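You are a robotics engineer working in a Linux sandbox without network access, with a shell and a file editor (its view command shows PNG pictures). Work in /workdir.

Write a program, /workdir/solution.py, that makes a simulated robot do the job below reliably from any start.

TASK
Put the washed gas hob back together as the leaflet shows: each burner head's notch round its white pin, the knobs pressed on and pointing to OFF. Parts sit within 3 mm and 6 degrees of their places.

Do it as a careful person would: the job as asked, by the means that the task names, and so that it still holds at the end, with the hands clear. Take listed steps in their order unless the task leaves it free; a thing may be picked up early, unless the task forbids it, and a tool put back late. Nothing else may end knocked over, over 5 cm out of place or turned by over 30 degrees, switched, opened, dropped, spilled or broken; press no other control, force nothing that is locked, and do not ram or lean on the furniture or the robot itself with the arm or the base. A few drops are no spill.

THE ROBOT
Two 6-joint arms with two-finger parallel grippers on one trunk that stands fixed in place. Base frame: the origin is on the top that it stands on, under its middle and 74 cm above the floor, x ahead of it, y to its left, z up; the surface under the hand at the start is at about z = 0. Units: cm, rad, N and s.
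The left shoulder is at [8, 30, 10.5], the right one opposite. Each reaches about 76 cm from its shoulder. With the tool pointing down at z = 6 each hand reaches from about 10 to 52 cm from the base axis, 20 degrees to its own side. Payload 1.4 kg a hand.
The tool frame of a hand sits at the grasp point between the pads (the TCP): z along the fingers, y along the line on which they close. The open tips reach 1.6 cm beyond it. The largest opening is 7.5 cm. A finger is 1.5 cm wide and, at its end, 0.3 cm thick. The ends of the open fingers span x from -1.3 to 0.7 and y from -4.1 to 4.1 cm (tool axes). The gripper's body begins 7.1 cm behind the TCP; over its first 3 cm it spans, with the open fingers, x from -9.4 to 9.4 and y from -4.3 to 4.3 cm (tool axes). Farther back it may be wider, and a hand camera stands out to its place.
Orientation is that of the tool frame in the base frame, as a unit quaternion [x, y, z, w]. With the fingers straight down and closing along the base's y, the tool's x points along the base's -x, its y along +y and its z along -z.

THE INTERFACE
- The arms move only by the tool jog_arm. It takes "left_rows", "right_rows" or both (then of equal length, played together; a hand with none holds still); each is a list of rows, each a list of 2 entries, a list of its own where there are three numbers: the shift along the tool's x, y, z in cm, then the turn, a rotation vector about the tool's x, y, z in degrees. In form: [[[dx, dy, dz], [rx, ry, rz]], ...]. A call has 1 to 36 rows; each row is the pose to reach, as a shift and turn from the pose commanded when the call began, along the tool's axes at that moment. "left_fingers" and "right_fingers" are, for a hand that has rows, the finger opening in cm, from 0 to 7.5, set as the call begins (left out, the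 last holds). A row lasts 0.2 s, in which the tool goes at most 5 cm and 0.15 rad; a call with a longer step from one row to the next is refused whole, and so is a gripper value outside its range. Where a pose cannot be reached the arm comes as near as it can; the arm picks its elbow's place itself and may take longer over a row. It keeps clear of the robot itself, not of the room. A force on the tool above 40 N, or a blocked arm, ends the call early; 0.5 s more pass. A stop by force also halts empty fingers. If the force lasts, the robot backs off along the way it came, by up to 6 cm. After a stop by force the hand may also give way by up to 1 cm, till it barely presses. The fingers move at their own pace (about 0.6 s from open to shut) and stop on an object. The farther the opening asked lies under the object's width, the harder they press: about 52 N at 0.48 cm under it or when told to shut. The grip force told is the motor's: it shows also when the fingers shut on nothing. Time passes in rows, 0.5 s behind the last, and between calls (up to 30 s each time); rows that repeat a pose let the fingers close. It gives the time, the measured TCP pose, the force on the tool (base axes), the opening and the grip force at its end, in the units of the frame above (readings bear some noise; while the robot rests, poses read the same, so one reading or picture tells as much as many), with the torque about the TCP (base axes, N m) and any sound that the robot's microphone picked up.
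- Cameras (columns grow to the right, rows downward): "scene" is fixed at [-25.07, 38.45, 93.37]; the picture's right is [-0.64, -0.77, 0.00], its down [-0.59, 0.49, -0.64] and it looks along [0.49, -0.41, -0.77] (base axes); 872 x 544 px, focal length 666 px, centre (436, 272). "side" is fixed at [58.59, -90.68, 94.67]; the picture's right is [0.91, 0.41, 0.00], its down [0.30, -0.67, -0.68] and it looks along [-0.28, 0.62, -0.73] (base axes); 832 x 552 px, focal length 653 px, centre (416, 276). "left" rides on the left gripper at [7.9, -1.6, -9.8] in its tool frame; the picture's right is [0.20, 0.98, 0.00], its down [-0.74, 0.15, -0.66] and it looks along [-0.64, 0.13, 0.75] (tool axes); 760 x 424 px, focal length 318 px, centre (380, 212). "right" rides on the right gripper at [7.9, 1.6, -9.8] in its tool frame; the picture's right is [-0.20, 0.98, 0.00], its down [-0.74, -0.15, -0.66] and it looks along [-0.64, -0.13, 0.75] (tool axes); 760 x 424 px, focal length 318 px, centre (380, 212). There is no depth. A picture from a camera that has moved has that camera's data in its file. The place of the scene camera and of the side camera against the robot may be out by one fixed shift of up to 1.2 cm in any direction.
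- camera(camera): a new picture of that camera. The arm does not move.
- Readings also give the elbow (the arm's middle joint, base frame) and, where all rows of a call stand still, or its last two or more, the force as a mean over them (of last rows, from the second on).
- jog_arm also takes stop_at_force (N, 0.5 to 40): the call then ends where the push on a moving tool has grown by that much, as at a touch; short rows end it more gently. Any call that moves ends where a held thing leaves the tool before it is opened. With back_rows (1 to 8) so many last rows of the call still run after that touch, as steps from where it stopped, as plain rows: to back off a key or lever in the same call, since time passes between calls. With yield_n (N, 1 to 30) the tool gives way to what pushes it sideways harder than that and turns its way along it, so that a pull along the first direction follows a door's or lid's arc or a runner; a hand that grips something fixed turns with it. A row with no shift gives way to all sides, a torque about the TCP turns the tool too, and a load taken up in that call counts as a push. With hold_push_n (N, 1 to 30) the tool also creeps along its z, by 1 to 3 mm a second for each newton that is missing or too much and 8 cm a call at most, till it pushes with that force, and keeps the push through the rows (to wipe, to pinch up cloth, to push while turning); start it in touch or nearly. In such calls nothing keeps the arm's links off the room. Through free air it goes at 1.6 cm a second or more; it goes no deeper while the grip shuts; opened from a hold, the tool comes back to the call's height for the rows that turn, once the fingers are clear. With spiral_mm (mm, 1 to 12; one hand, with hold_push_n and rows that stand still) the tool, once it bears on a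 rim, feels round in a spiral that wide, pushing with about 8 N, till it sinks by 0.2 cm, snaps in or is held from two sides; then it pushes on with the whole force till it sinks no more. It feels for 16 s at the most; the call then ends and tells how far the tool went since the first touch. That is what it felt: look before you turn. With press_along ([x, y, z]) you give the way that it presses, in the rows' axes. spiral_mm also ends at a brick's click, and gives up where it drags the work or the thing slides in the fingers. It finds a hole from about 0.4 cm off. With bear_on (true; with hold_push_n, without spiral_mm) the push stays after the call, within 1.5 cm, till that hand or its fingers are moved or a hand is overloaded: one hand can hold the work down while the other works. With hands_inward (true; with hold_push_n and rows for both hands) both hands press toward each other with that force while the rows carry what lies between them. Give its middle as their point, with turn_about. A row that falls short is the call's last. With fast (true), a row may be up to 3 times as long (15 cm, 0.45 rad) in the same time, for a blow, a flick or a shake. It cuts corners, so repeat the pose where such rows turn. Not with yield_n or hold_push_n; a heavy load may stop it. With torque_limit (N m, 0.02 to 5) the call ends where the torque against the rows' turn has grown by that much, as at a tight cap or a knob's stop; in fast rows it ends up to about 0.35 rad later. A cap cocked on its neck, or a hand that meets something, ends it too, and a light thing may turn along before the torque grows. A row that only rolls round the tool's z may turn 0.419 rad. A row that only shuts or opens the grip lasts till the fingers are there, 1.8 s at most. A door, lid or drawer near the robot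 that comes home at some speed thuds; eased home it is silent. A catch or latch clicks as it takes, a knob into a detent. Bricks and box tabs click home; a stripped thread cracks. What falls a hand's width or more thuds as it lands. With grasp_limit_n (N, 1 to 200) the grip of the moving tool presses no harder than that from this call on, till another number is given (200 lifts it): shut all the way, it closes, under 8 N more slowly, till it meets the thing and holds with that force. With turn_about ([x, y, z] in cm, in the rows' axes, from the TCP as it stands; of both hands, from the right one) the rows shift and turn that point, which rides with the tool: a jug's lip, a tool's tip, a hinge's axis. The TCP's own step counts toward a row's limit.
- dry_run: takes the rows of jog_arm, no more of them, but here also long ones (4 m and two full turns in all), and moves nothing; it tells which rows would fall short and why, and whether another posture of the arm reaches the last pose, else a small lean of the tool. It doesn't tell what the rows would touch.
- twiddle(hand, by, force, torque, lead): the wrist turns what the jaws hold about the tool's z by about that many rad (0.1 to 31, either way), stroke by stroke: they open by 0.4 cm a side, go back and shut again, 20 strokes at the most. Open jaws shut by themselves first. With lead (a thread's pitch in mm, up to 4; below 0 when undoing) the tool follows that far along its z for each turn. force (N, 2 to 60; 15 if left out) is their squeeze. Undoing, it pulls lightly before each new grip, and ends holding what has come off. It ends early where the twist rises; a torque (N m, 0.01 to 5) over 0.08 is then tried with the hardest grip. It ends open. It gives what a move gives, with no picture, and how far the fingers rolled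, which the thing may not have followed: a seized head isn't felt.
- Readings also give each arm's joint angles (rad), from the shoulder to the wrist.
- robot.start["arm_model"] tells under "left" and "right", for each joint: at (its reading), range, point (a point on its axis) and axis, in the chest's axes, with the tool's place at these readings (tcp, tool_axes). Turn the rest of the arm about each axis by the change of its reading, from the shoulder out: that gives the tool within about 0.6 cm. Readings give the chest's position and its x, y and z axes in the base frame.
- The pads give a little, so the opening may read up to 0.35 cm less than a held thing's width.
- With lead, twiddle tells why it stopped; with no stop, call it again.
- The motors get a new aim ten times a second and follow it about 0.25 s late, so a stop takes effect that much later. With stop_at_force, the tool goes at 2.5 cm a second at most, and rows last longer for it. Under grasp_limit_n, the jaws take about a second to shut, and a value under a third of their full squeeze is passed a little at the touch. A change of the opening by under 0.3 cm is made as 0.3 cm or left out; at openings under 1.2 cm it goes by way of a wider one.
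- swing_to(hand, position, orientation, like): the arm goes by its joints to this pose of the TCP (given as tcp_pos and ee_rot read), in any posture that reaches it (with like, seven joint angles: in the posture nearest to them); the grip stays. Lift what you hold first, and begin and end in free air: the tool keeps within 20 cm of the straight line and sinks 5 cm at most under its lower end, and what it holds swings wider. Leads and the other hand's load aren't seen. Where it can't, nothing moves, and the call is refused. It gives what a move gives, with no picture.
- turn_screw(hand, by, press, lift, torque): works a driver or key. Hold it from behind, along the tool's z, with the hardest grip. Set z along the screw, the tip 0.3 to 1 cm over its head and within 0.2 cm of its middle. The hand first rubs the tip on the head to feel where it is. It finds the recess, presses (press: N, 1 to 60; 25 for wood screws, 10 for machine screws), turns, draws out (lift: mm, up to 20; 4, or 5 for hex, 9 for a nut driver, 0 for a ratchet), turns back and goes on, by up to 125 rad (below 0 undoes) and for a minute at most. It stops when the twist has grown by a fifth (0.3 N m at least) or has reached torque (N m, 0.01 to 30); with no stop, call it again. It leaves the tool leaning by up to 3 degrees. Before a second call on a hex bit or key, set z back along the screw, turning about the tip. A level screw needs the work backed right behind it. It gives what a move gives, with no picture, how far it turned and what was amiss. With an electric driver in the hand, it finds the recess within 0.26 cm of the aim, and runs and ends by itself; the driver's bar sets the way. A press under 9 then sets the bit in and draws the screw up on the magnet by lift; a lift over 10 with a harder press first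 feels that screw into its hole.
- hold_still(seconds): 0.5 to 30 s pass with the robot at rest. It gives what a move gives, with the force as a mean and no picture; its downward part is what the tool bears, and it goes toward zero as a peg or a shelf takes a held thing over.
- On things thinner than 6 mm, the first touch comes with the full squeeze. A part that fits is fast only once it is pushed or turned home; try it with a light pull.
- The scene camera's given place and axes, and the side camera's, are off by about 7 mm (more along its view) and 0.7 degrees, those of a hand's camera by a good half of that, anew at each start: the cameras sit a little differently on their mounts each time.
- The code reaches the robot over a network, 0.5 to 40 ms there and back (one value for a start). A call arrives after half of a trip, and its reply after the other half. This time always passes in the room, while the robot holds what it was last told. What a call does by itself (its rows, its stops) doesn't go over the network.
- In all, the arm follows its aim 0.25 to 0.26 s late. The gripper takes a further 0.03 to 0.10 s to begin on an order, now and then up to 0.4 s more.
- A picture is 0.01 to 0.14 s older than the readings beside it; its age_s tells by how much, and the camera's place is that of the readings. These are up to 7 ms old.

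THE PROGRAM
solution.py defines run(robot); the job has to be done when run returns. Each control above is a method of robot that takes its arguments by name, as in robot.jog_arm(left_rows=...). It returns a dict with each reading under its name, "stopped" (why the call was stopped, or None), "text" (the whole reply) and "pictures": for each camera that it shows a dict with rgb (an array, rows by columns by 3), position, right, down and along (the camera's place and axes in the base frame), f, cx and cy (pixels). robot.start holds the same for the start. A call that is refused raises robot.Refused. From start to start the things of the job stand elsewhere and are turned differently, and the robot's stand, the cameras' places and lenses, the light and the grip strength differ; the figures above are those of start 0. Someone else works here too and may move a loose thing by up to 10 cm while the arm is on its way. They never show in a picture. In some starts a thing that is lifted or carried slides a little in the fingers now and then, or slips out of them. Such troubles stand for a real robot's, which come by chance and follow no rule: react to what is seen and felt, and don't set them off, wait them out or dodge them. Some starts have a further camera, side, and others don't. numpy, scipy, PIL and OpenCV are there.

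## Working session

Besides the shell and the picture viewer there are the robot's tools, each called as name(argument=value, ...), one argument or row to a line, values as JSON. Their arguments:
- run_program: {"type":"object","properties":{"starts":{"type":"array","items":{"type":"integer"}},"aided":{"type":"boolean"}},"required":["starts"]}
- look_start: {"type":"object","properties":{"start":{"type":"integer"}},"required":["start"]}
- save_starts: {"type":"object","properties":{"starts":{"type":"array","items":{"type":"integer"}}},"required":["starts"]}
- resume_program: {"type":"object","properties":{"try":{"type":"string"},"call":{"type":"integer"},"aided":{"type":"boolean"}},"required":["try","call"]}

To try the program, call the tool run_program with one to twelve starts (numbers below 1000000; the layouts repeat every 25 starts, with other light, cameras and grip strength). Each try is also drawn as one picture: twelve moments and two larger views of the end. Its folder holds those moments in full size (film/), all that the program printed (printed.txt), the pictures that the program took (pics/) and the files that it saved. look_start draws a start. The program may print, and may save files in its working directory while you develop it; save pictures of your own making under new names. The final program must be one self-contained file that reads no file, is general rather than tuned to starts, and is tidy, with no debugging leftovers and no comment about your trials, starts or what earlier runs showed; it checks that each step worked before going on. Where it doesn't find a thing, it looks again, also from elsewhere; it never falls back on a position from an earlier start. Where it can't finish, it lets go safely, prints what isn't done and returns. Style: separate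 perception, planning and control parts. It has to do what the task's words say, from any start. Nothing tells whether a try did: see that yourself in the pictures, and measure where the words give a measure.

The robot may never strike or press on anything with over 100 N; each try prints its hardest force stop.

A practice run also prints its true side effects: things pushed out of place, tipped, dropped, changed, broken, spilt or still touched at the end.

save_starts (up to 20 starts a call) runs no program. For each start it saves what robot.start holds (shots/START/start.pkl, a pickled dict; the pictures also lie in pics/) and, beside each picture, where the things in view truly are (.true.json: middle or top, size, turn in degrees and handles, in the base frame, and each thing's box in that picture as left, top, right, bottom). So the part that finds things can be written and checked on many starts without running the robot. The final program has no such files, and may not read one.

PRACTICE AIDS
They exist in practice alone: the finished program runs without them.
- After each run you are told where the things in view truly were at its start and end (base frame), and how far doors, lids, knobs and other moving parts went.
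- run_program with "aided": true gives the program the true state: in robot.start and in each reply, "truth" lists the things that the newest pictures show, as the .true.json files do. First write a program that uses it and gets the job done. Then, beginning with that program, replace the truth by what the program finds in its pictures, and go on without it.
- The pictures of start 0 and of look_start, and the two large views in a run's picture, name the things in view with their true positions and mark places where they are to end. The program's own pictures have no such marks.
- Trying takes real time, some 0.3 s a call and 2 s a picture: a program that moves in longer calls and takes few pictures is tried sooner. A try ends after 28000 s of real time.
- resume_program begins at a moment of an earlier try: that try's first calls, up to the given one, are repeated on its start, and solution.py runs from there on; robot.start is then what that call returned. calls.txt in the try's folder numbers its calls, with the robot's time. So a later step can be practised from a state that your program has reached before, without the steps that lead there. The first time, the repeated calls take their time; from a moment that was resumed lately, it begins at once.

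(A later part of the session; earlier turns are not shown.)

```bash
cd /workdir/dev; cat p5_map.py p6_scene.py
```

```text
# ======================================================================================
# Perception: where the things are, and how the cameras and arms err
# ======================================================================================


class Estimate:
    """A Kalman filter. Each owner (a thing, an arm or a fixed camera) has some numbers in it."""

    def __init__(self):
        self.mean, self.covariance, self.owners = np.zeros(0), np.zeros((0, 0)), []

    def index(self, owner):
        return np.flatnonzero([other == owner for other in self.owners])

    def of(self, owner):
        return self.mean[self.index(owner)]

    def forget(self, owner):
        keep = np.array([other != owner for other in self.owners], bool)
        self.mean, self.covariance = self.mean[keep], self.covariance[np.ix_(keep, keep)]
        self.owners = [other for other in self.owners if other != owner]

    def enter(self, owner, mean, spread):
        self.forget(owner)
        self.mean = np.r_[self.mean, mean]
        self.covariance = block_diag(self.covariance, np.diag(np.square(spread)))
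        self.owners += [owner] * len(spread)


class Thing:
    """The hob or a part. Its numbers in the estimate are its place and how it is turned from its first guess.

    A part that has gone `astray` may lie at any height and askew; any other lies flat on the table.
    """

    def __init__(self, estimate, kind, astray=False):
        self.estimate, self.kind, self.shape, self.astray = estimate, kind, kind.shape, astray
        self.axes, self.merit, self.examined = np.eye(3), 0.0, False

    def place(self, v):
        return pose(v[:3], self.axes @ turn(v[3:]))

    @property
    def pose(self):
        return self.place(self.estimate.of(self))

    def guess(self, T, across, yaw=rad(10), height=0.02, tilt=rad(0.2)):
        """Forgets what was known of its place: it is at T, give or take these spreads."""
        self.axes = T[:3, :3]
        self.estimate.enter(self, np.r_[T[:3, 3], 0, 0, 0],
                            [across, across, height, tilt, tilt, yaw if self.kind.period else 1e-3])
        return self

    def near(self, T, across):
        """A part lies about at T."""
        if self.astray:
            return self.guess(T, across, height=0.6, tilt=rad(10))
        return self.guess(flat(*T[:2, 3], 0, yaw_of(T)), across)


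class Sighting:
    """A thing fitted to a view, within what the estimate allows.

    `riders` are shapes fixed to the thing, each with its pose on it; they are fitted along with it.
    `hiding` are shapes that may stand in the way, each with its pose in the camera's frame.
    """

    GOOD = 0.74

    def __init__(self, view, thing, riders=(), hiding=(), tags=None, search=True):
        self.view, self.thing, estimate = view, thing, thing.estimate
        camera, own = estimate.index(view.owner), estimate.index(thing)
        self.index = np.r_[camera, own]
        mean = np.r_[estimate.mean[self.index], np.zeros(6)]

        def seen(v):
            return inv(view.place(v[:len(camera)]) @ from_twist(v[-6:])) @ thing.place(v[len(camera):-6])

        expected = seen(mean)
        slopes = np.array([twist(inv(expected) @ seen(mean + h)) for h in 1e-5 * np.eye(len(mean))]).T / 1e-5
        prior = block_diag(estimate.covariance[np.ix_(self.index, self.index)], np.diag(view.wobble ** 2))
        self.slopes, self.root = slopes[:, :-6], np.linalg.cholesky(slopes @ prior @ slopes.T)
        self.at = lambda x: expected @ from_twist(self.root @ x)
        group = [(thing.shape, np.eye(4))] + list(riders)
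        self.targets = [self._target(member, group, list(hiding), tags) for member in group]
        self.fit = self._search() if search else Fit(self.targets, np.ones(6))
        self.seen, self.score, self.shown = self.at(self.fit.x), self.fit.score, self.fit.shown
        self.surprise = norm(self.fit.x)

    def _target(self, member, group, hiding, tags):
        def others(x):
            return [(other[0], self.at(x) @ other[1]) for other in group if other is not member] + hiding

        return Target(self.view, member[0], lambda x: self.at(x) @ member[1], others, tags)

    def _search(self):
        """Fits from the expected pose and then from others, each first shifted about in the picture."""
        draws, fits = np.random.default_rng(0).normal(size=(12, 6)), []
        for start in np.r_[np.zeros((1, 6)), draws]:
            edges = [target.edges(start) for target in self.targets]
            if sum(len(e.at) for e in edges) < 8:
                return Fit(self.targets, np.ones(6), start, reaches=(2,)) if not fits else max(fits, key=Fit.merit)
            at = [np.concatenate([e.project(target.seen(start + h)) for target, e in zip(self.targets, edges)])
                  for h in np.r_[np.zeros((1, 6)), 0.01 * np.eye(6)]]
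            moves = (np.array(at[1:]) - at[0]) / 0.01
            shifts = moves.mean(1)
            warp = np.sqrt(np.square(moves - shifts[:, None]).sum((0, 2)).mean())
            shift = best_shift(edges, np.clip(3 * np.linalg.norm(shifts, 2), 4, 90) + norm(start @ shifts))
            start = start + shifts @ np.linalg.solve(shifts.T @ shifts + np.eye(2), shift)
            fits.append(Fit(self.targets, np.ones(6), start, (9, 6, 4, 3, 2, 2) if warp > 3 else (5, 3, 2, 2)))
            if fits[-1].score > self.GOOD or len(fits) > warp:
                break
        return max(fits, key=Fit.merit)

    def agreement(self, *tags):
        """How well the thing's edges of these tags are borne out."""
        edges = self.fit.edges[0]
        chosen = edges.tagged(*tags)
        return edges.agreement()[chosen].sum() / (chosen.sum() + 1)

    def merit(self):
        return self.score + self.agreement("mark", "notch") / 4

    def accept(self):
        """Lets the estimate learn from this sighting."""
        estimate = self.thing.estimate
        gain = np.linalg.solve(self.root, self.slopes @ estimate.covariance[self.index]).T
        estimate.mean = estimate.mean + gain @ self.fit.x
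        estimate.covariance = estimate.covariance + gain @ (self.fit.covariance - np.eye(6)) @ gain.T

    @property
    def resolution(self):
        """Pixels to the cm."""
        return self.view.f / self.seen[2, 3]

    def tone(self):
        """The colour of the thing's top, as a share of that of its surroundings."""
        kind, around = self.thing.kind, np.linspace(0, 2 * np.pi, 40, endpoint=False)
        (radius, z), around_it = kind.face, kind.radius + (5 if self.thing.astray else 1.6)
        colours = []
        for r, height, own in ((radius, z, []), (around_it, 0, [(kind.shape, self.seen)])):
            points = apply(self.seen, np.c_[r * np.cos(around), r * np.sin(around), 0 * around + height])
            points = points[self.view.in_sight(points, own)]
            if not len(points):
                return np.ones(3)
            colours.append(np.median(self.view.read(self.view.pixels(points), self.view.rgb), axis=0) + 1)
        return colours[0] / colours[1]

    @property
    def pose(self):
        """The thing's pose as this camera has it; the arm that took the picture errs alike nearby."""
        return self.view.place(self.thing.estimate.of(self.view.owner)) @ self.seen


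class Plan:
    """A view laid flat on level planes, to search them for outlines."""

    def __init__(self, view, camera, cell, reach=85):
        self.view, self.camera, self.cell = view, camera, cell
        xs, ys = np.arange(-30, reach, 2.0), np.arange(-reach - 20, reach + 21, 2.0)
        coarse = np.stack(np.meshgrid(xs, ys, [2.0], indexing="ij"), -1)[:, :, 0]
        sight = coarse - camera[:3, 3]
        usable = view.in_sight(apply(inv(camera), coarse.reshape(-1, 3))).reshape(coarse.shape[:2])
        usable &= -sight[..., 2] > 0.28 * norm(sight)
        self.grid = np.zeros((0, 0, 2))
        if usable.any():
            low, high = coarse[usable].min(0)[:2] - 8, coarse[usable].max(0)[:2] + 8
            self.grid = np.stack(np.meshgrid(*(np.arange(a, b, cell) for a, b in zip(low, high)), indexing="ij"), -1)
            self.grid = self.grid.astype(np.float32)
            blur = 0.35 * cell * view.f / np.quantile(norm(sight[usable]), 0.2)
            self.image = cv2.GaussianBlur(np.log(view.grey + 30), (0, 0), max(blur, 0.4))

    def edges(self, z, faint):
        """Direction towards the brighter side, and strength from 0 to 1, of the edges on the plane at z."""
        points = apply(inv(self.camera), np.dstack([self.grid, np.full(self.grid.shape[:2], z)]))
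        pixels = self.view.pixels(points)
        level = cv2.GaussianBlur(self.view.read(pixels, self.image), (0, 0), 0.6)
        gx, gy = (cv2.Sobel(level, cv2.CV_32F, *d, ksize=3) / 4 for d in ((0, 1), (1, 0)))
        size = np.hypot(gx, gy) + 1e-6
        return gx / size, gy / size, np.minimum(size / faint, 1) * (self.view.inside(pixels) & (points[..., 2] > 1))

    @staticmethod
    def facing(edges, angle, signed):
        gx, gy, strength = edges
        match = gx * np.float32(np.cos(angle)) + gy * np.float32(np.sin(angle))
        match = np.square(np.square(np.square(np.maximum(match, 0) if signed else match)))
        return cv2.dilate((match * strength).astype(np.float32), cv2.getStructuringElement(cv2.MORPH_CROSS, (3, 3)))

    def fetch(self, layer, offset):
        """For each cell, the layer's value at that offset from it."""
        i, j = np.round(np.divide(offset, self.cell))
        return cv2.warpAffine(layer, np.float32([[1, 0, -j], [0, 1, -i]]), layer.shape[::-1], flags=cv2.INTER_NEAREST)

    def circles(self, circles, signed, level=0.0):
        """For each cell, how well it is the middle of circles (radius, z of near half, z of far half, bright side)."""
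        total, count = 0, 24
        away = self.grid - self.camera[:2, 3].astype(np.float32)
        for radius, near, far, bright in circles:
            edges = [self.edges(level + z, 0.2 if signed else 0.1) for z in (near, far)]
            for a in np.arange(count) * 2 * np.pi / count:
                out = np.array([np.cos(a), np.sin(a)], np.float32)
                halves = [self.fetch(self.facing(e, a + np.pi * (bright < 0), signed), radius * out) for e in edges]
                total = total + np.where(away @ out < -radius, *halves)
        return total / (count * len(circles))

    def peaks(self, scores, least, most):
        top = (scores >= cv2.dilate(scores, np.ones((11, 11), np.uint8))) & (scores > least)
        found = sorted(zip(scores[top].tolist(), self.grid[top].tolist()), reverse=True)
        return found[:most]

    def hobs(self):
        """The likeliest poses of the hob, the best first."""
        if not self.grid.size:
            return []
        edges = self.edges(HOB_TOP, 0.1)
        burners = [self.circles([*HOB.circles, (1.9 if size == "large" else 1.3, CUP_TOP, CUP_TOP, 1),
                                 (1.4 if size == "large" else 0.8, CUP_TOP, CUP_TOP, 1)], False, HOB_TOP) for size in BURNERS]
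        found = []
        for yaw in rad(np.arange(-90, 91, 2.0)):
            axes, total = turn((0, 0, yaw))[:2, :2], 0
            for k in (0, 1):
                layer = self.facing(edges, yaw + k * np.pi / 2, False)
                along = np.linspace(-0.95, 0.95, 16)[:, None] * HOB_HALF[1 - k] * axes[:, 1 - k]
                side = sum(self.fetch(layer, offset) for offset in along) / 16
                total = total + sum(self.fetch(side, sign * HOB_HALF[k] * axes[:, k]) for sign in (1, -1))
            total = total + 2 * sum(self.fetch(layer, axes @ at) for layer, at in zip(burners, BURNERS.values()))
            found += [(score, *at, yaw) for score, at in self.peaks(total, 1.0, 2)]
        distinct = []
        for _, x, y, yaw in sorted(found, reverse=True):
            if all(np.hypot(x - T[0, 3], y - T[1, 3]) + 20 * abs(yaw - yaw_of(T)) > 3 for T in distinct):
                distinct.append(flat(x, y, HOB_TOP, yaw))
        return distinct[:5]


def likely_turns(view, kind, seen, hiding=()):
    """The turns about its own axis that lay a part's details best on the picture."""
    step = rad({"head": 2, "support": 5, "knob": 10}[kind.family])
    angles = np.arange(0, kind.period - 1e-6, step)
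    scores = []
    for angle in angles:
        agreement = Edges(view, kind.shape, seen @ flat(0, 0, 0, angle), hiding, TURNED_TAGS).measure(3).agreement(1.5)
        scores.append(agreement.sum() / (len(agreement) + 3))
    scores = np.array(scores)
    peaks = np.flatnonzero((scores >= np.roll(scores, 1)) & (scores >= np.roll(scores, -1)))
    return angles[peaks[np.argsort(-scores[peaks])[:3]]]


def examine(view, thing, T, hiding):
    """Fits a part that is about at T and turned anyhow. Returns the sighting that its guess is left at."""
    kind = thing.kind
    sighting = Sighting(view, thing.near(T, 3.0), hiding=hiding, tags=ROUND_TAGS, search=False)
    if not kind.period or sighting.score < 0.3 or kind.family == "head" and sighting.resolution < SHARP:
        return sighting
    options = [sighting.pose @ flat(0, 0, 0, angle) for angle in likely_turns(view, kind, sighting.seen, hiding)]
    trials = [Sighting(view, thing.near(option, 3.0), hiding=hiding, search=False) for option in options]
    best = int(np.argmax([trial.merit() for trial in trials]))
    thing.near(options[best], 3.0)
    return trials[best]


class HandView(View):
    """A picture of a hand's camera, which is placed by the arm's joints."""

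    def __init__(self, picture, hand):
        super().__init__(picture)
        self.owner, self.wobble = hand.side, np.r_[[0.08] * 3, [rad(0.25)] * 3]
        self.arm, self.q, self.mount, self.opening = hand.nominal, hand.q, hand.mount, hand.opening

    def place(self, errors):
        return self.arm.erring(errors).tool(self.q) @ self.mount

    def fingers(self, mount):
        return [(shape, inv(mount) @ pose((0, sign * self.opening / 2, 0))) for sign, shape in FINGERS.items()]


def fit_mount(views):
    """Where a hand's camera truly sits in the tool's frame, from the outlines of the fingers; None if they don't show."""
    told = views[0].mount

    def target(view, k):
        return Target(view.pinned(told), view.fingers(told)[k][0], lambda x: view.fingers(told @ from_twist(x))[k][1])

    targets = [target(view, k) for view in views for k in (0, 1)]
    for each in targets:
        each.view.blockers = []
    fits = [Fit(targets, [0.4] * 3 + [rad(0.3)] * 3, (*start, 0, 0, 0, 0), (10, 6, 3, 2, 2))
            for start in itertools.product((-0.4, 0, 0.4), repeat=2)]
    best = max(fits, key=lambda fit: fit.score)
    return told @ from_twist(best.x) if best.score > 0.6 else None


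def measure(view, kind, expected, across, tilt, yaw, hiding=()):
    """Fits a part that is about at `expected` in the camera's frame, give or take these spreads."""
    pinned, turned = view.pinned(inv(expected)), (0, 1, -1) if kind.family == "head" else (0,)
    pitch = kind.shape.slots[1] - kind.shape.slots[0] if kind.family == "head" else 0
    trials = [Sighting(pinned, Thing(Estimate(), kind).guess(flat(0, 0, 0, k * pitch), across, yaw, across, tilt), hiding=hiding)
              for k in turned]
    return max(trials, key=Sighting.merit)


def plausible(sighting, least=0.66):
    """Whether what was fitted looks like that kind of part, in outline and in colour."""
    kind, tone = sighting.thing.kind, sighting.tone()
    low, high = {"head": (0.42, 1.5), "ring": (0, 0.8)}.get(kind.family, (0, 0.55))
    return (sighting.score > least and sighting.shown > 0.4 and low < tone.mean() < high
            and tone.max() < 1.4 * tone.min() and (kind is not KNOB or sighting.agreement("mark") > 0.3))


class Scene:
    """All that is known of the table: the hob, the parts that lie about and the parts that are in place."""

    def __init__(self):
        self.estimate, self.hands = Estimate(), {}
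        self.hob, self.loose, self.placed, self.views = None, [], [], []

    def add_hand(self, hand):
        self.hands[hand.side] = hand
        self.estimate.enter(hand.side, np.zeros(9), np.r_[rad([0.6, 0.8, 0.8, 3, 2.5, 2.5]), 1.2, 1.0, 0.4])

    def arm(self, hand):
        return hand.nominal.erring(self.estimate.of(hand.side))

    def camera(self, view):
        return view.place(self.estimate.of(view.owner))

    def view(self, name, picture):
        if name in self.hands:
            view = HandView(picture, self.hands[name])
            view.blockers = view.fingers(view.mount) + [(PALM, inv(view.mount))]
        else:
            view = View(picture)
            view.owner = name
            if not len(self.estimate.index(name)):
                self.estimate.enter(name, np.zeros(6), [0.9, 0.9, 1.1] + [rad(0.6)] * 3)
        world = inv(self.camera(view))
        view.blockers += [(MAST, world)]
        view.blockers += [(self.arm(hand).body(hand.q, whole=side != name), world) for side, hand in self.hands.items()]
        return view

    def things(self, without=None):
        """The shapes on the table with their poses."""
        things = [(part.shape, part.pose) for part in self.loose if part is not without]
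        if self.hob and without is not self.hob:
            things += [(HOB.shape, self.hob.pose)] + [(shape, self.hob.pose @ T) for shape, T in self.placed]
        return things

    def hiding(self, view, without=None):
        """What may hide something in a view, with poses in the camera's frame."""
        world, hand = inv(self.camera(view)), self.hands.get(view.owner)
        things = [(shape, world @ T) for shape, T in self.things(without)]
        return things + ([(hand.load.shape, inv(view.mount) @ hand.held)] if hand and hand.load else [])

    def find_hob(self, view):
        for T in Plan(view, self.camera(view), 0.4).hobs():
            hob = Thing(self.estimate, HOB).guess(T, 3.0, rad(4))
            sighting = Sighting(view, hob, search=view.owner in self.hands)
            if sighting.score > 0.68 and sighting.shown > 0.4 and sighting.agreement("cup") > 0.6:
                sighting.accept()
                self.hob = hob
                return
            self.estimate.forget(hob)

    def sight_hob(self, view, hiding=()):
        """Finds the hob in a view, learning from it how that camera errs. None if it doesn't show well."""
        sighting = Sighting(view, self.hob, self.placed, self.hiding(view, self.hob) + list(hiding))
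        if sighting.score < 0.58 or sighting.fit.count < 50 or sighting.surprise > 7:
            return None
        sighting.accept()
        return sighting

    def on_table(self, points):
        """Which of these points are where a loose part can lie: not under the hob, in the leaflet or beyond the wall."""
        x, y, _ = apply(inv(self.hob.pose), points).T
        return (x < WALL_AT - 1) & ((x < -HOB_HALF[0] - 1) | (np.abs(y) > HOB_HALF[1] + 1))

    def search(self, view, kinds):
        """Looks for parts of these kinds all over the table in a view, and adds them to the loose ones."""
        camera = self.camera(view)
        plan, hiding = Plan(view, camera, 0.25), self.hiding(view)[len(self.loose):]
        for kind in kinds if plan.grid.size else ():
            peaks = plan.peaks(plan.circles(kind.circles, kind.shape.dark), 0.55, 40)
            spots = np.array([(*at, kind.height / 2) for _, at in peaks]).reshape(-1, 3)
            for at in spots[self.on_table(spots) & view.in_sight(apply(inv(camera), spots), hiding)][:5]:
                part = Thing(self.estimate, kind)
                sighting = examine(view, part, flat(*at[:2]), hiding)
                self.estimate.forget(part)
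                if plausible(sighting):
                    self._note(part, sighting)

    def _note(self, part, sighting):
        """Keeps a find, unless a better one has its place."""
        T = sighting.pose
        part.merit = sighting.score * min(1, sighting.shown / 0.8) ** 0.5 - 0.5 / sighting.resolution
        rivals = [other for other in self.loose
                  if norm((other.pose - T)[:2, 3]) < 0.7 * (other.kind.radius + part.kind.radius)]
        if all(part.merit > other.merit for other in rivals):
            for other in rivals:
                self.remove(other)
            self.loose.append(part.near(T, 1.0))

    def add(self, kind, T, astray=False):
        """Notes a part that the robot itself has left at T."""
        part = Thing(self.estimate, kind, astray).near(T, 1.0)
        part.merit = 1.0 + astray
        self.loose.append(part)
        return part

    def remove(self, part):
        self.loose.remove(part)
        self.estimate.forget(part)

    def parts(self, kind, merit=0.0):
        return sorted((part for part in self.loose if part.kind is kind and part.merit > merit), key=lambda part: -part.merit)

    def sight_part(self, view, part):
        """Finds a loose part from close by, where it was or near it. None if it isn't there."""
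        hiding, before = self.hiding(view, part), part.pose
        sighting = Sighting(view, part, hiding=hiding) if part.examined else None
        if not (sighting and sighting.score > 0.55 and sighting.shown > 0.3 and sighting.surprise < 4.5):
            sighting = Sighting(view, part.near(before, 1.0), hiding=hiding, tags=ROUND_TAGS)
            sighting = examine(view, part, sighting.pose, hiding)
            if not plausible(sighting, 0.6):
                part.near(before, 1.0)
                return None
        sighting.accept()
        part.merit, part.examined = max(part.merit, sighting.score), part.examined or sighting.resolution >= SHARP
        return sighting

    def sight_load(self, view):
        """The pose in the tool's frame of the part that the view's hand holds, or None if it isn't there."""
        hand = self.hands[view.owner]
        for across, angle in ((0.15, rad(2.5)), (0.5, rad(12))):
            sighting = measure(view, hand.load, inv(view.mount) @ hand.held, across, angle, angle)
            if sighting.score > 0.35:
                return view.mount @ sighting.seen
        return None

    def is_bare(self, at, radius):
        """Whether one of the views of the table shows it bare all over this circle."""
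        grid = np.stack(np.meshgrid(*[np.arange(-radius, radius, 0.4)] * 2, [0.0]), -1)[:, :, 0]
        within = norm(grid) < radius
        for view in self.views:
            points = apply(inv(self.camera(view)), grid + (*at[:2], 0))
            if view.in_sight(points[within]).mean() > 0.97 and view.f / points[..., 2].max() > 3:
                colours = np.log(view.read(view.pixels(points), view.rgb) + 30)
                detail = cv2.GaussianBlur(colours, (0, 0), 0.8) - cv2.GaussianBlur(colours, (0, 0), 3)
                if np.abs(detail[within]).max() < 0.1 and np.ptp(np.median(colours[within], axis=0)) < 0.35:
                    return True
        return False
```

```bash
cd /workdir/dev; cat p7_plan.py
```

```text
# ======================================================================================
# Planning: clearances, paths, grasps and places to look from
# ======================================================================================

LEAFLET, BACKDROP = (Shape([Block([(x, y, z) for y in ends for x, z in ((12.5, -5), (36, -5), (36, 22), (29, 22))])])
                     for ends in ((-31, 29), (-150, 150)))
WALL = Shape([Block.box((WALL_AT, 60), (-150, 150), (-5, 90)), Block.box((WALL_AT - 2.3, 60), (-150, 150), (9, 13))])
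TALLEST = 6.3


def finger_spheres(opening):
    """Spheres (x, y, z, radius) in the tool's frame that outline both fingers."""
    levels, rows = np.array(FINGER_LEVELS[::-1]), []
    for z in (FINGER_TIP - 0.13, 0.2, -1.4, -3.3, -5.3):
        back, front, outer = (np.interp(z, levels[:, 0], levels[:, k]) for k in (1, 2, 4))
        rows += [(x, sign * (opening / 2 + outer - 0.13), z, 0.13)
                 for x in np.linspace(back + 0.13, front - 0.13, 3) for sign in (1, -1)]
    return np.array(rows)


def load_spheres(kind, held):
    """Spheres in the tool's frame that outline a held part."""
    a = np.linspace(0, 2 * np.pi, 16, endpoint=False)
    low = {"head": HEAD_BOTTOM, "cap": CAP_BOTTOM}.get(kind.family, 0)
    rings = ((kind.radius, low), (kind.radius, kind.height), (kind.radius / 2, 0))
    points = np.concatenate([np.c_[r * np.cos(a), r * np.sin(a), 0 * a + z] for r, z in rings])
    return np.c_[apply(held, points), np.zeros(len(points))]


class Planner:
    """Plans for one arm among obstacles, each a shape with its pose."""

    PALM_SPHERES = np.array([(x, y, -9.4, 3.0) for x in (-7, -2) for y in (-3.5, 0, 3.5)]
                            + [(8.5, 1.2, -10.8, 3.1), (8.5, -1.2, -10.8, 3.1), (4, 0, -13, 2.4)])
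    # The robot refuses poses in which these come too close to its own base, upper arm or mast.
    GUARDS = np.array([(0, 3.9, 0.6, 0.8), (0, -3.9, 0.6, 0.8), (-3, 4.4, -5.5, 3.9), (-3, -4.4, -5.5, 3.9),
                       (-4.4, 0, -10, 8.3), (8.5, 2, -11.8, 2.1), (8.5, -2, -11.8, 2.1)])
    MAST_GUARDS = [Rod((0, 0, 0), (0, 0, 3), 5.45), Rod((0, 0, 4), (-6.5, 0, 34), 1.2)]
    MARGIN = 2.0

    def __init__(self, arm, obstacles, opening=7.5, load=None):
        self.arm, self.obstacles = arm, obstacles
        self.spheres = np.r_[finger_spheres(opening), self.PALM_SPHERES]
        self.load = np.zeros((0, 4)) if load is None else load_spheres(*load)

    @staticmethod
    def carried(T, spheres):
        return T[..., None, :3, 3] + spheres[:, :3] @ np.swapaxes(T[..., :3, :3], -1, -2)

    def distance(self, points):
        """From each point to the nearest obstacle or the table."""
        return np.min([points[..., 2]] + [shape.distance(T, points) for shape, T in self.obstacles], axis=0)

    def clearances(self, q):
        """How far the arm and its load stay from the obstacles, from the table and from the robot itself."""
        T, (shoulder, elbow, _, _), _ = self.arm.chain(q)
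        spheres = np.r_[self.spheres, self.load]
        links = [(a + s * (b - a), radius) for a, b, radius in self.arm.links(q) for s in (0.5, 1)]
        points = np.concatenate([self.carried(T, spheres), np.stack([p for p, _ in links], -2)], -2)
        radii = np.r_[spheres[:, 3], [radius for _, radius in links]]
        guards = np.r_[self.GUARDS, self.load - (0, 0, 0, 1.0)]
        near, upper = self.carried(T, guards), (elbow - shoulder)[..., None, :]
        along = np.clip(((near - shoulder[..., None, :]) * upper).sum(-1) / self.arm.UPPER[2] ** 2, 0, 1)
        own = [norm(near - shoulder[..., None, :] - along[..., None] * upper) - 3.9]
        own += [rod.distance(near) for rod in [Rod(self.arm.base, self.arm.base + 8 * UP, 6.1)] + self.MAST_GUARDS]
        return ((self.distance(points) - radii).min(-1), (points[..., 2] - radii).min(-1),
                (np.min(own, axis=0) - guards[:, 3]).min(-1))

    def rate(self, T, least=0.12):
        """What it costs to hold the tool at these poses: more the tighter it gets, and inf if it can't be done."""
        q, stretch = self.arm.solve(T)
        room = self.arm.room(q)
        able = (stretch > 0.7) & (room > 0.06)
        cost = np.full(able.shape, np.inf)
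        if able.any():
            clear, height, own = self.clearances(q[able])
            clear = np.where(clear < height - 1e-6, clear, np.maximum(clear, 3))
            soft = 2 * np.exp(-clear / 0.6) + 2 * np.exp(-own / 1.0) + 2 * np.exp(-room[able] / 0.1)
            soft += 3 * np.exp(-stretch[able] / 2.5) + 0.05 * np.square(q[able][:, 4:]).sum(1)
            cost[able] = np.where((clear > least) & (height > 0.05) & (own > -1.2), soft, np.inf)
        return cost

    def _vias(self, start, goal):
        """Raised postures at the start's azimuth, at the goal's and halfway, each with what it costs."""
        groups = []
        for like in (start, goal, (start + goal) / 2):
            group = []
            for out, up in itertools.product((12, 18, 24, 30, 36), (21, 25, 29, 33, 38)):
                shoulder, elbow, stretch = self.arm.bend(out, up)
                pitch = like[1:4].sum() - shoulder - elbow
                q = np.r_[like[0], shoulder, elbow, min(pitch, self.arm.high[3] - 0.1), like[4:]]
                if stretch > 2 and self.arm.room(q) > 0.05:
                    group.append((q, 0.02 * up + 2 * (pitch - q[3])))
            groups.append(group)
        return groups

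    def path(self, start, goal):
        """Postures to pass through in straight joint moves, or None. It keeps low, yet above whatever may lie about."""
        ends = np.array([start, goal])
        tips, (clear, height, own) = self.arm.tool(ends)[:, :3, 3], self.clearances(ends)
        checked = {}

        def free(a, b):
            key = (a.tobytes(), b.tobytes())
            if key not in checked:
                q = np.linspace(a, b, int(np.abs(b - a).max() / 0.035) + 2)
                offsets = self.arm.tool(q)[:, None, :3, 3] - tips
                away, aside = norm(offsets), np.maximum(norm(offsets[..., :2]) - 3, 0)
                needs = (np.minimum(self.MARGIN, (clear - 0.2 + 0.15 * away).min(1)),
                         np.minimum(TALLEST + 1, (height - 0.5 + 0.35 * aside).min(1)),
                         np.minimum(1.2, (own - 0.3 + 0.1 * away).min(1)))
                checked[key] = all(np.all(have >= need) for have, need in zip(self.clearances(q), needs))
            return checked[key]

        near, far, middle = self._vias(start, goal)
        routes = [[]] + [[via] for via in near + far + middle] + [[a, b] for a in near for b in far]

        def cost(route):
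            steps = np.diff([start] + [q for q, _ in route] + [goal], axis=0)
            return norm(steps * (1, 1, 1, 0.4, 0.3, 0.2)).sum() + sum(extra for _, extra in route)

        for route in sorted(routes, key=cost):
            postures = [start] + [q for q, _ in route] + [goal]
            legs = list(zip(postures, postures[1:]))
            if all(free(*leg) for leg in [legs[0], legs[-1]] + legs):
                return postures[1:]
        return None

    def lookouts(self):
        """Postures from which the hand's camera overlooks the table."""
        grid = itertools.product(range(-135, 136, 15), (17, 23, 30, 37, 45), (12, 17, 24), (-15, 0, 15, 30), range(-90, 91, 45))
        azimuth, out, z, lean, aside = np.array(list(grid), float).T
        at = self.arm.base + np.c_[out * np.cos(rad(azimuth)), out * np.sin(rad(azimuth)), z]
        q, stretch = self.arm.solve(poses(at, tool_axes(rad(azimuth + aside), rad(lean))))
        q = q[(stretch > 3) & (self.arm.room(q) > 0.12)]
        clear, height, own = self.clearances(q)
        return q[(clear > 3.5) & (height > TALLEST + 3) & (own > 2)]


def prospect(cameras, points):
    """How well each of these hand camera poses shows each point, from 0 to 1, fingers allowed for."""
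    sight = points - cameras[:, None, :3, 3]
    right, down, along = np.moveaxis(sight @ cameras[:, :3, :3], -1, 0)
    framed = (np.abs(right) < along) & (down > -0.58 * along) & (down < 0.55 * along)
    framed &= (down < 0.03 * along) | (np.abs(right) > 0.6 * along)
    return framed * np.clip((-sight[..., 2] / norm(sight) - 0.35) / 0.3, 0, 1) * np.minimum(1, 30 / norm(sight))


class Hold:
    """A way to hold a part: the tool's pose in the part's frame, and what speaks against it.

    The fingers shut across `heading` on the upright line through `at`, and reach down to the height `tip`.
    """

    def __init__(self, at, heading, lean, tip, width, opening, cost, seats=True):
        axes = tool_axes(heading, rad(lean))
        corners = np.array([(x, 0, FINGER_TIP) for x in FINGER_LEVELS[0][1:3]]) @ axes.T
        contact = axes @ (0.07 + 0.35 * np.clip(lean / 20, -1, 1), 0, FINGER_TIP)
        self.tool = pose((at[0] - contact[0], at[1] - contact[1], tip - corners[:, 2].min()), axes)
        self.width, self.opening, self.cost = width, opening, cost + ((lean - 5) / 28) ** 2
        self.seating_cost = (max(0, lean - 25) / 10) ** 2 if seats else np.inf


def holds(kind):
    """All ways to hold a kind of part. The dearer ones open less, or take it higher, for where there is little room."""
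    leans, family, R = range(-30, 41, 5), kind.family, kind.radius
    if family == "ring":
        return [Hold((0, side * (R - 0.12)), 0, lean, 0.55, 0.24, 2.2, 0) for side in (1, -1) for lean in leans]
    if family == "cap":
        return [Hold((0, 0), 0, lean, 0.62, 2 * R, min(7.5, 2 * R + gap), cost)
                for gap, cost in ((2, 0), (0.9, 1.5)) for lean in leans]
    if family == "head":
        return [Hold((0, 0), rad(180 + aside + back), lean, tip, 2 * R, min(7.5, 2 * R + gap),
                     cost + (aside / 70) ** 2 + back / 180)
                for gap, tip, cost in ((2, 1.35, 0), (0.9, 1.75, 2)) for aside in range(-56, 57, 8) for back in (0, 180)
                for lean in leans]
    if family == "knob":
        ways = ((0, 1.7, 3.1, 0), (0, 2.0, 2.1, 1.5), (0.7, 2.0, 2.1, 3), (-0.7, 2.0, 2.1, 3))
        return ([Hold((along, 0), heading, lean, tip, 1.1, opening, cost)
                 for along, tip, opening, cost in ways for heading in (0, np.pi) for lean in leans]
                + [Hold((0, 0), rad(heading), lean, 0.4, 3.45, 5.2, 3, False) for heading in range(0, 360, 15) for lean in leans])
    return [Hold((out, 0), rad(back + askew), lean, 4.9, 0.73, 2.8, (out - 3.2) / 2 + abs(askew) / 4 + (back == 0) / 4)
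            for out in (3.2, 5.2) for back in (0, 180) for askew in (0, -12, 12, -24, 24) for lean in range(-25, 61, 5)]


def symmetries(kind):
    """The turns about its axis that leave a part as it is."""
    return poses(np.zeros(3), turns(2, np.arange(0, 2 * np.pi - 1e-6, kind.period or rad(10))))


HOLDS = {kind: holds(kind) for kind in KINDS}


def rate_holds(arm, obstacles, kind, T, rise, chosen=None):
    """For each hold of a part at T: the least cost of it there and `rise` above, and the part's pose that gives it."""
    options, frames = HOLDS[kind], T @ symmetries(kind)
    chosen = np.ones(len(options), bool) if chosen is None else chosen
    costs = np.full((len(options), len(frames)), np.inf)
    for opening in {hold.opening for hold in options}:
        rows = np.flatnonzero(chosen & [hold.opening == opening for hold in options])
        if len(rows):
            planner = Planner(arm, obstacles, opening)
            tools = frames @ np.array([options[i].tool for i in rows])[:, None]
            raised = poses(tools[..., :3, 3] + rise * UP, tools[..., :3, :3])
            costs[rows] = planner.rate(tools) + planner.rate(raised)
    return costs.min(1), frames[costs.argmin(1)]



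class Seat:
    """A part's place on the hob."""

    # For each family: the heights it is carried to and lined up at, that of the rim it has to pass, the one under
    # which it is in, and the degrees it is canted by on the way in (below 0 if it goes round the rim, not into it).
    ENTRIES = {"ring": (4.4, 1.1, 0.44, 0.25, -3), "head": (2.8, 1.7, 1.17, 0.3, 6), "cap": (2.4, 1.15, 0.66, 0.42, 6),
               "support": (6.3, 2.4, 1.73, 0.5, -2.5), "knob": (2.8, 1.5, 1.0, 0.45, 0)}

    def __init__(self, name, kind, at, z=0.0, yaw=0.0):
        self.name, self.kind, self.pose = name, kind, flat(*at, z, rad(yaw))
        self.high, self.low, self.rim, self.entered, self.cant = self.ENTRIES[kind.family]

    def fits(self, off):
        """Whether a part that is off its place by this pose sits right. All but a support are centred by their seat."""
        return (norm(off[:2, 3]) < (0.22 if self.kind is SUPPORT else 0.3) and -0.35 < off[2, 3] < 0.25
                and tilt_of(off) < rad(4.5) and abs(yaw_of(off)) < rad(4))

    def way_in(self, heading):
        """Poses, from the seat, that work a part in though it is a few millimetres off.

        It comes down canted and to one side, so that its lower edge dips past the rim. It is drawn across till
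        that edge meets the wall, which centres it, and is then righted.
        """
        along = turn((0, 0, heading))[:, 0]
        stages = ((-0.3, self.low, 1), (-0.3, self.rim - 0.1, 1), (0.55, self.rim - 0.3, 1), (0.3, 0.1, 0.3), (0, -0.15, 0))
        return np.array([pose(aside * along + z * UP, turn(np.cross(UP, along) * rad(self.cant) * share))
                         for aside, z, share in stages])


STEPS = [[Seat(f"the {size} burner's spill ring", RING, at) for size, at in BURNERS.items()],
         *([Seat(f"the {size} burner head", HEADS[size], at, CUP_TOP - HEAD_BOTTOM, 180)] for size, at in BURNERS.items()),
         *([Seat(f"the {size} burner cap", CAPS[size], at, 3.07)] for size, at in BURNERS.items()),
         [Seat(f"the {size} burner's pan support", SUPPORT, at, yaw=45) for size, at in BURNERS.items()],
         [Seat(f"the {side} knob", KNOB, at, 0.27) for side, at in zip(("left", "right"), SPINDLES)]]
PICK_RISE = 4.0


def parked(hand):
    """The posture in which an arm waits, drawn in and turned outwards."""
    return np.array([rad(40) * np.sign(hand.nominal.base[1]), -0.7, 0.62, 1.35, 0, 0])


def obstacles(scene, hand, without=None):
    """What a hand has to keep clear of while the other arm waits."""
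    waiting = [(scene.arm(other).body(parked(other)), np.eye(4)) for other in scene.hands.values() if other is not hand]
    return scene.things(without) + waiting + [(LEAFLET, scene.hob.pose), (WALL, scene.hob.pose), (MAST, np.eye(4))]


def planner_for(scene, hand, opening=None, without=None):
    load = (hand.load, hand.held) if hand.load else None
    return Planner(scene.arm(hand), obstacles(scene, hand, without), hand.opening if opening is None else opening, load)


def outlooks(scene, hand):
    """Postures from which a hand overlooks the table, and its camera's poses there."""
    arm = scene.arm(hand)
    postures = Planner(arm, obstacles(scene, hand) + [(BACKDROP, scene.hob.pose)]).lookouts()
    return postures, arm.tool(postures) @ hand.mount


def exposure(scene, camera, part):
    """The share of a part's rim that nothing known hides from a camera."""
    a = np.linspace(0, 2 * np.pi, 12, endpoint=False)
    rays = apply(part.pose, np.c_[np.cos(a), np.sin(a), 0 * a] * part.kind.radius + 0.3 * UP) - camera[:3, 3]
    return np.all([shape.entry(T, camera[:3, 3], rays) > 1 for shape, T in scene.things(part)], axis=0).mean()


def close_looks(scene, part, busy):
    """Hands and postures to look at a part from close by, the best first. `busy` is the hand last in use."""
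    heading, lean, short, z = np.array(list(itertools.product(rad(range(0, 360, 20)), rad(range(-20, 41, 10)),
                                                              (0, 3.5), (9, 11.5)))).T
    at = part.pose[:3, 3] + np.c_[-short * np.cos(heading), -short * np.sin(heading), z]
    tools, options = poses(at, tool_axes(heading, lean)), []
    for hand in scene.hands.values():
        planner, cameras = planner_for(scene, hand, 7.5), tools @ hand.mount
        postures = planner.arm.solve(tools)[0]
        costs = planner.rate(tools, least=1.5) + (hand is not busy) + 0.15 * norm(postures - hand.q) + 0.3 * z
        costs[prospect(cameras, part.pose[None, :3, 3])[:, 0] < 0.9] = np.inf
        options += [(costs[i] + 6 * (1 - exposure(scene, cameras[i], part)), hand, postures[i])
                    for i in np.argsort(costs)[:25] if np.isfinite(costs[i])]
    return [option[1:] for option in sorted(options, key=lambda option: option[0])]


class Grasp:
    """A plan to take a part that lies at `origin` with a hold, and to bring it to `goal`."""

    def __init__(self, hand, hold, origin, goal, cost):
        self.hand, self.hold, self.origin, self.goal, self.cost = hand, hold, origin, goal, cost


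class Ratings:
    """What all holds of a part cost for a hand, with the part at one place."""

    def __init__(self, scene, hand, part, T, rise, chosen=None):
        self.hand, self.holds = hand, HOLDS[part.kind]
        self.costs, self.frames = rate_holds(scene.arm(hand), obstacles(scene, hand, part), part.kind, T, rise, chosen)
        self.able = np.isfinite(self.costs)

    @classmethod
    def at_seat(cls, scene, hand, part, seat, chosen=None):
        ratings = cls(scene, hand, part, scene.hob.pose @ seat.pose, seat.high, chosen)
        ratings.costs += [hold.seating_cost for hold in ratings.holds]
        ratings.able = np.isfinite(ratings.costs)
        return ratings

    def best(self, count):
        """Marks the cheapest holds."""
        costs = self.costs + [hold.cost for hold in self.holds]
        return self.able & (costs <= np.sort(costs)[count])

    def towards(self, there, failed=()):
        """The best grasp from here to there. Tool poses like those that have `failed` cost more."""
        costs = self.costs + there.costs + [hold.cost for hold in self.holds]
        tools = np.array([self.frames, there.frames]) @ np.array([hold.tool for hold in self.holds])
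        for hand, T in failed:
            if hand is self.hand:
                costs += 3 * np.exp(-np.square((tools - T)[..., :3, :] * (2, 2, 2, 0.3)).sum((2, 3))).sum(0)
        i = costs.argmin()
        return Grasp(self.hand, self.holds[i], self.frames[i], there.frames[i], costs[i])


def plan_direct(scene, part, seats, busy, failed):
    """The best grasp that brings a part straight to one of the seats, and that seat."""
    options = []
    for hand in scene.hands.values():
        here = Ratings(scene, hand, part, part.pose, PICK_RISE)
        for seat in seats:
            options.append((here.towards(Ratings.at_seat(scene, hand, part, seat, here.able), failed), seat))
    return min(options, key=lambda option: option[0].cost + 0.4 * (option[0].hand is not busy))


def free_spots(scene, kind, hands, near, without=None):
    """Bare spots on the table that these hands reach at ease, the best first."""
    spots = np.array(list(itertools.product(np.arange(14, 50, 3.0), np.arange(-60, 61, 3.0), [0.5])))
    room = np.min([shape.distance(T, spots) for shape, T in obstacles(scene, hands[0], without)], axis=0) - kind.radius
    strain = np.mean([np.square((norm(spots - hand.nominal.base) - 31) / 7) for hand in hands], axis=0)
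    rank = np.where(room > 2.5, strain + 6 / np.maximum(room, 1) + norm(spots - near) / 30, np.inf)
    while np.isfinite(rank.min()):
        spot, bare = spots[rank.argmin()], scene.is_bare(spots[rank.argmin()], kind.radius + 1.5)
        rank[norm(spots - spot) < (7 if bare else 1)] = np.inf
        if bare:
            yield spot


def plan_relays(scene, part, seat, failed):
    """Grasps that bring a part to a spot on the table from which it can go to its seat, each with the cost of both."""
    kind, hands = part.kind, list(scene.hands.values())
    takes = [Ratings(scene, hand, part, part.pose, PICK_RISE) for hand in hands]
    sets = [Ratings.at_seat(scene, hand, part, seat) for hand in hands]
    first, last = (min(ratings, key=lambda each: each.costs.min()) for ratings in (takes, sets))
    for spot in itertools.islice(free_spots(scene, kind, [first.hand, last.hand], part.pose[:3, 3], part), 8):
        options = []
        for yaw in np.arange(0, kind.period or 1e-3, rad(30)):
            T = flat(*spot[:2], 0, yaw)
            there = first.towards(Ratings(scene, first.hand, part, T, PICK_RISE, first.best(60)), failed)
            onward = Ratings(scene, last.hand, part, T, PICK_RISE, last.best(60)).towards(last)
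            options.append((there, there.cost + onward.cost))
        grasp, cost = min(options, key=lambda option: option[1])
        if np.isfinite(cost):
            yield grasp, cost


def like(kind, T, planned):
    """The pose T of a part, turned by a symmetry of the part to be as near as can be to the planned one."""
    extra = yaw_of(inv(planned) @ T)
    return T @ flat(0, 0, 0, (wrap(extra, kind.period) if kind.period else 0) - extra)
```

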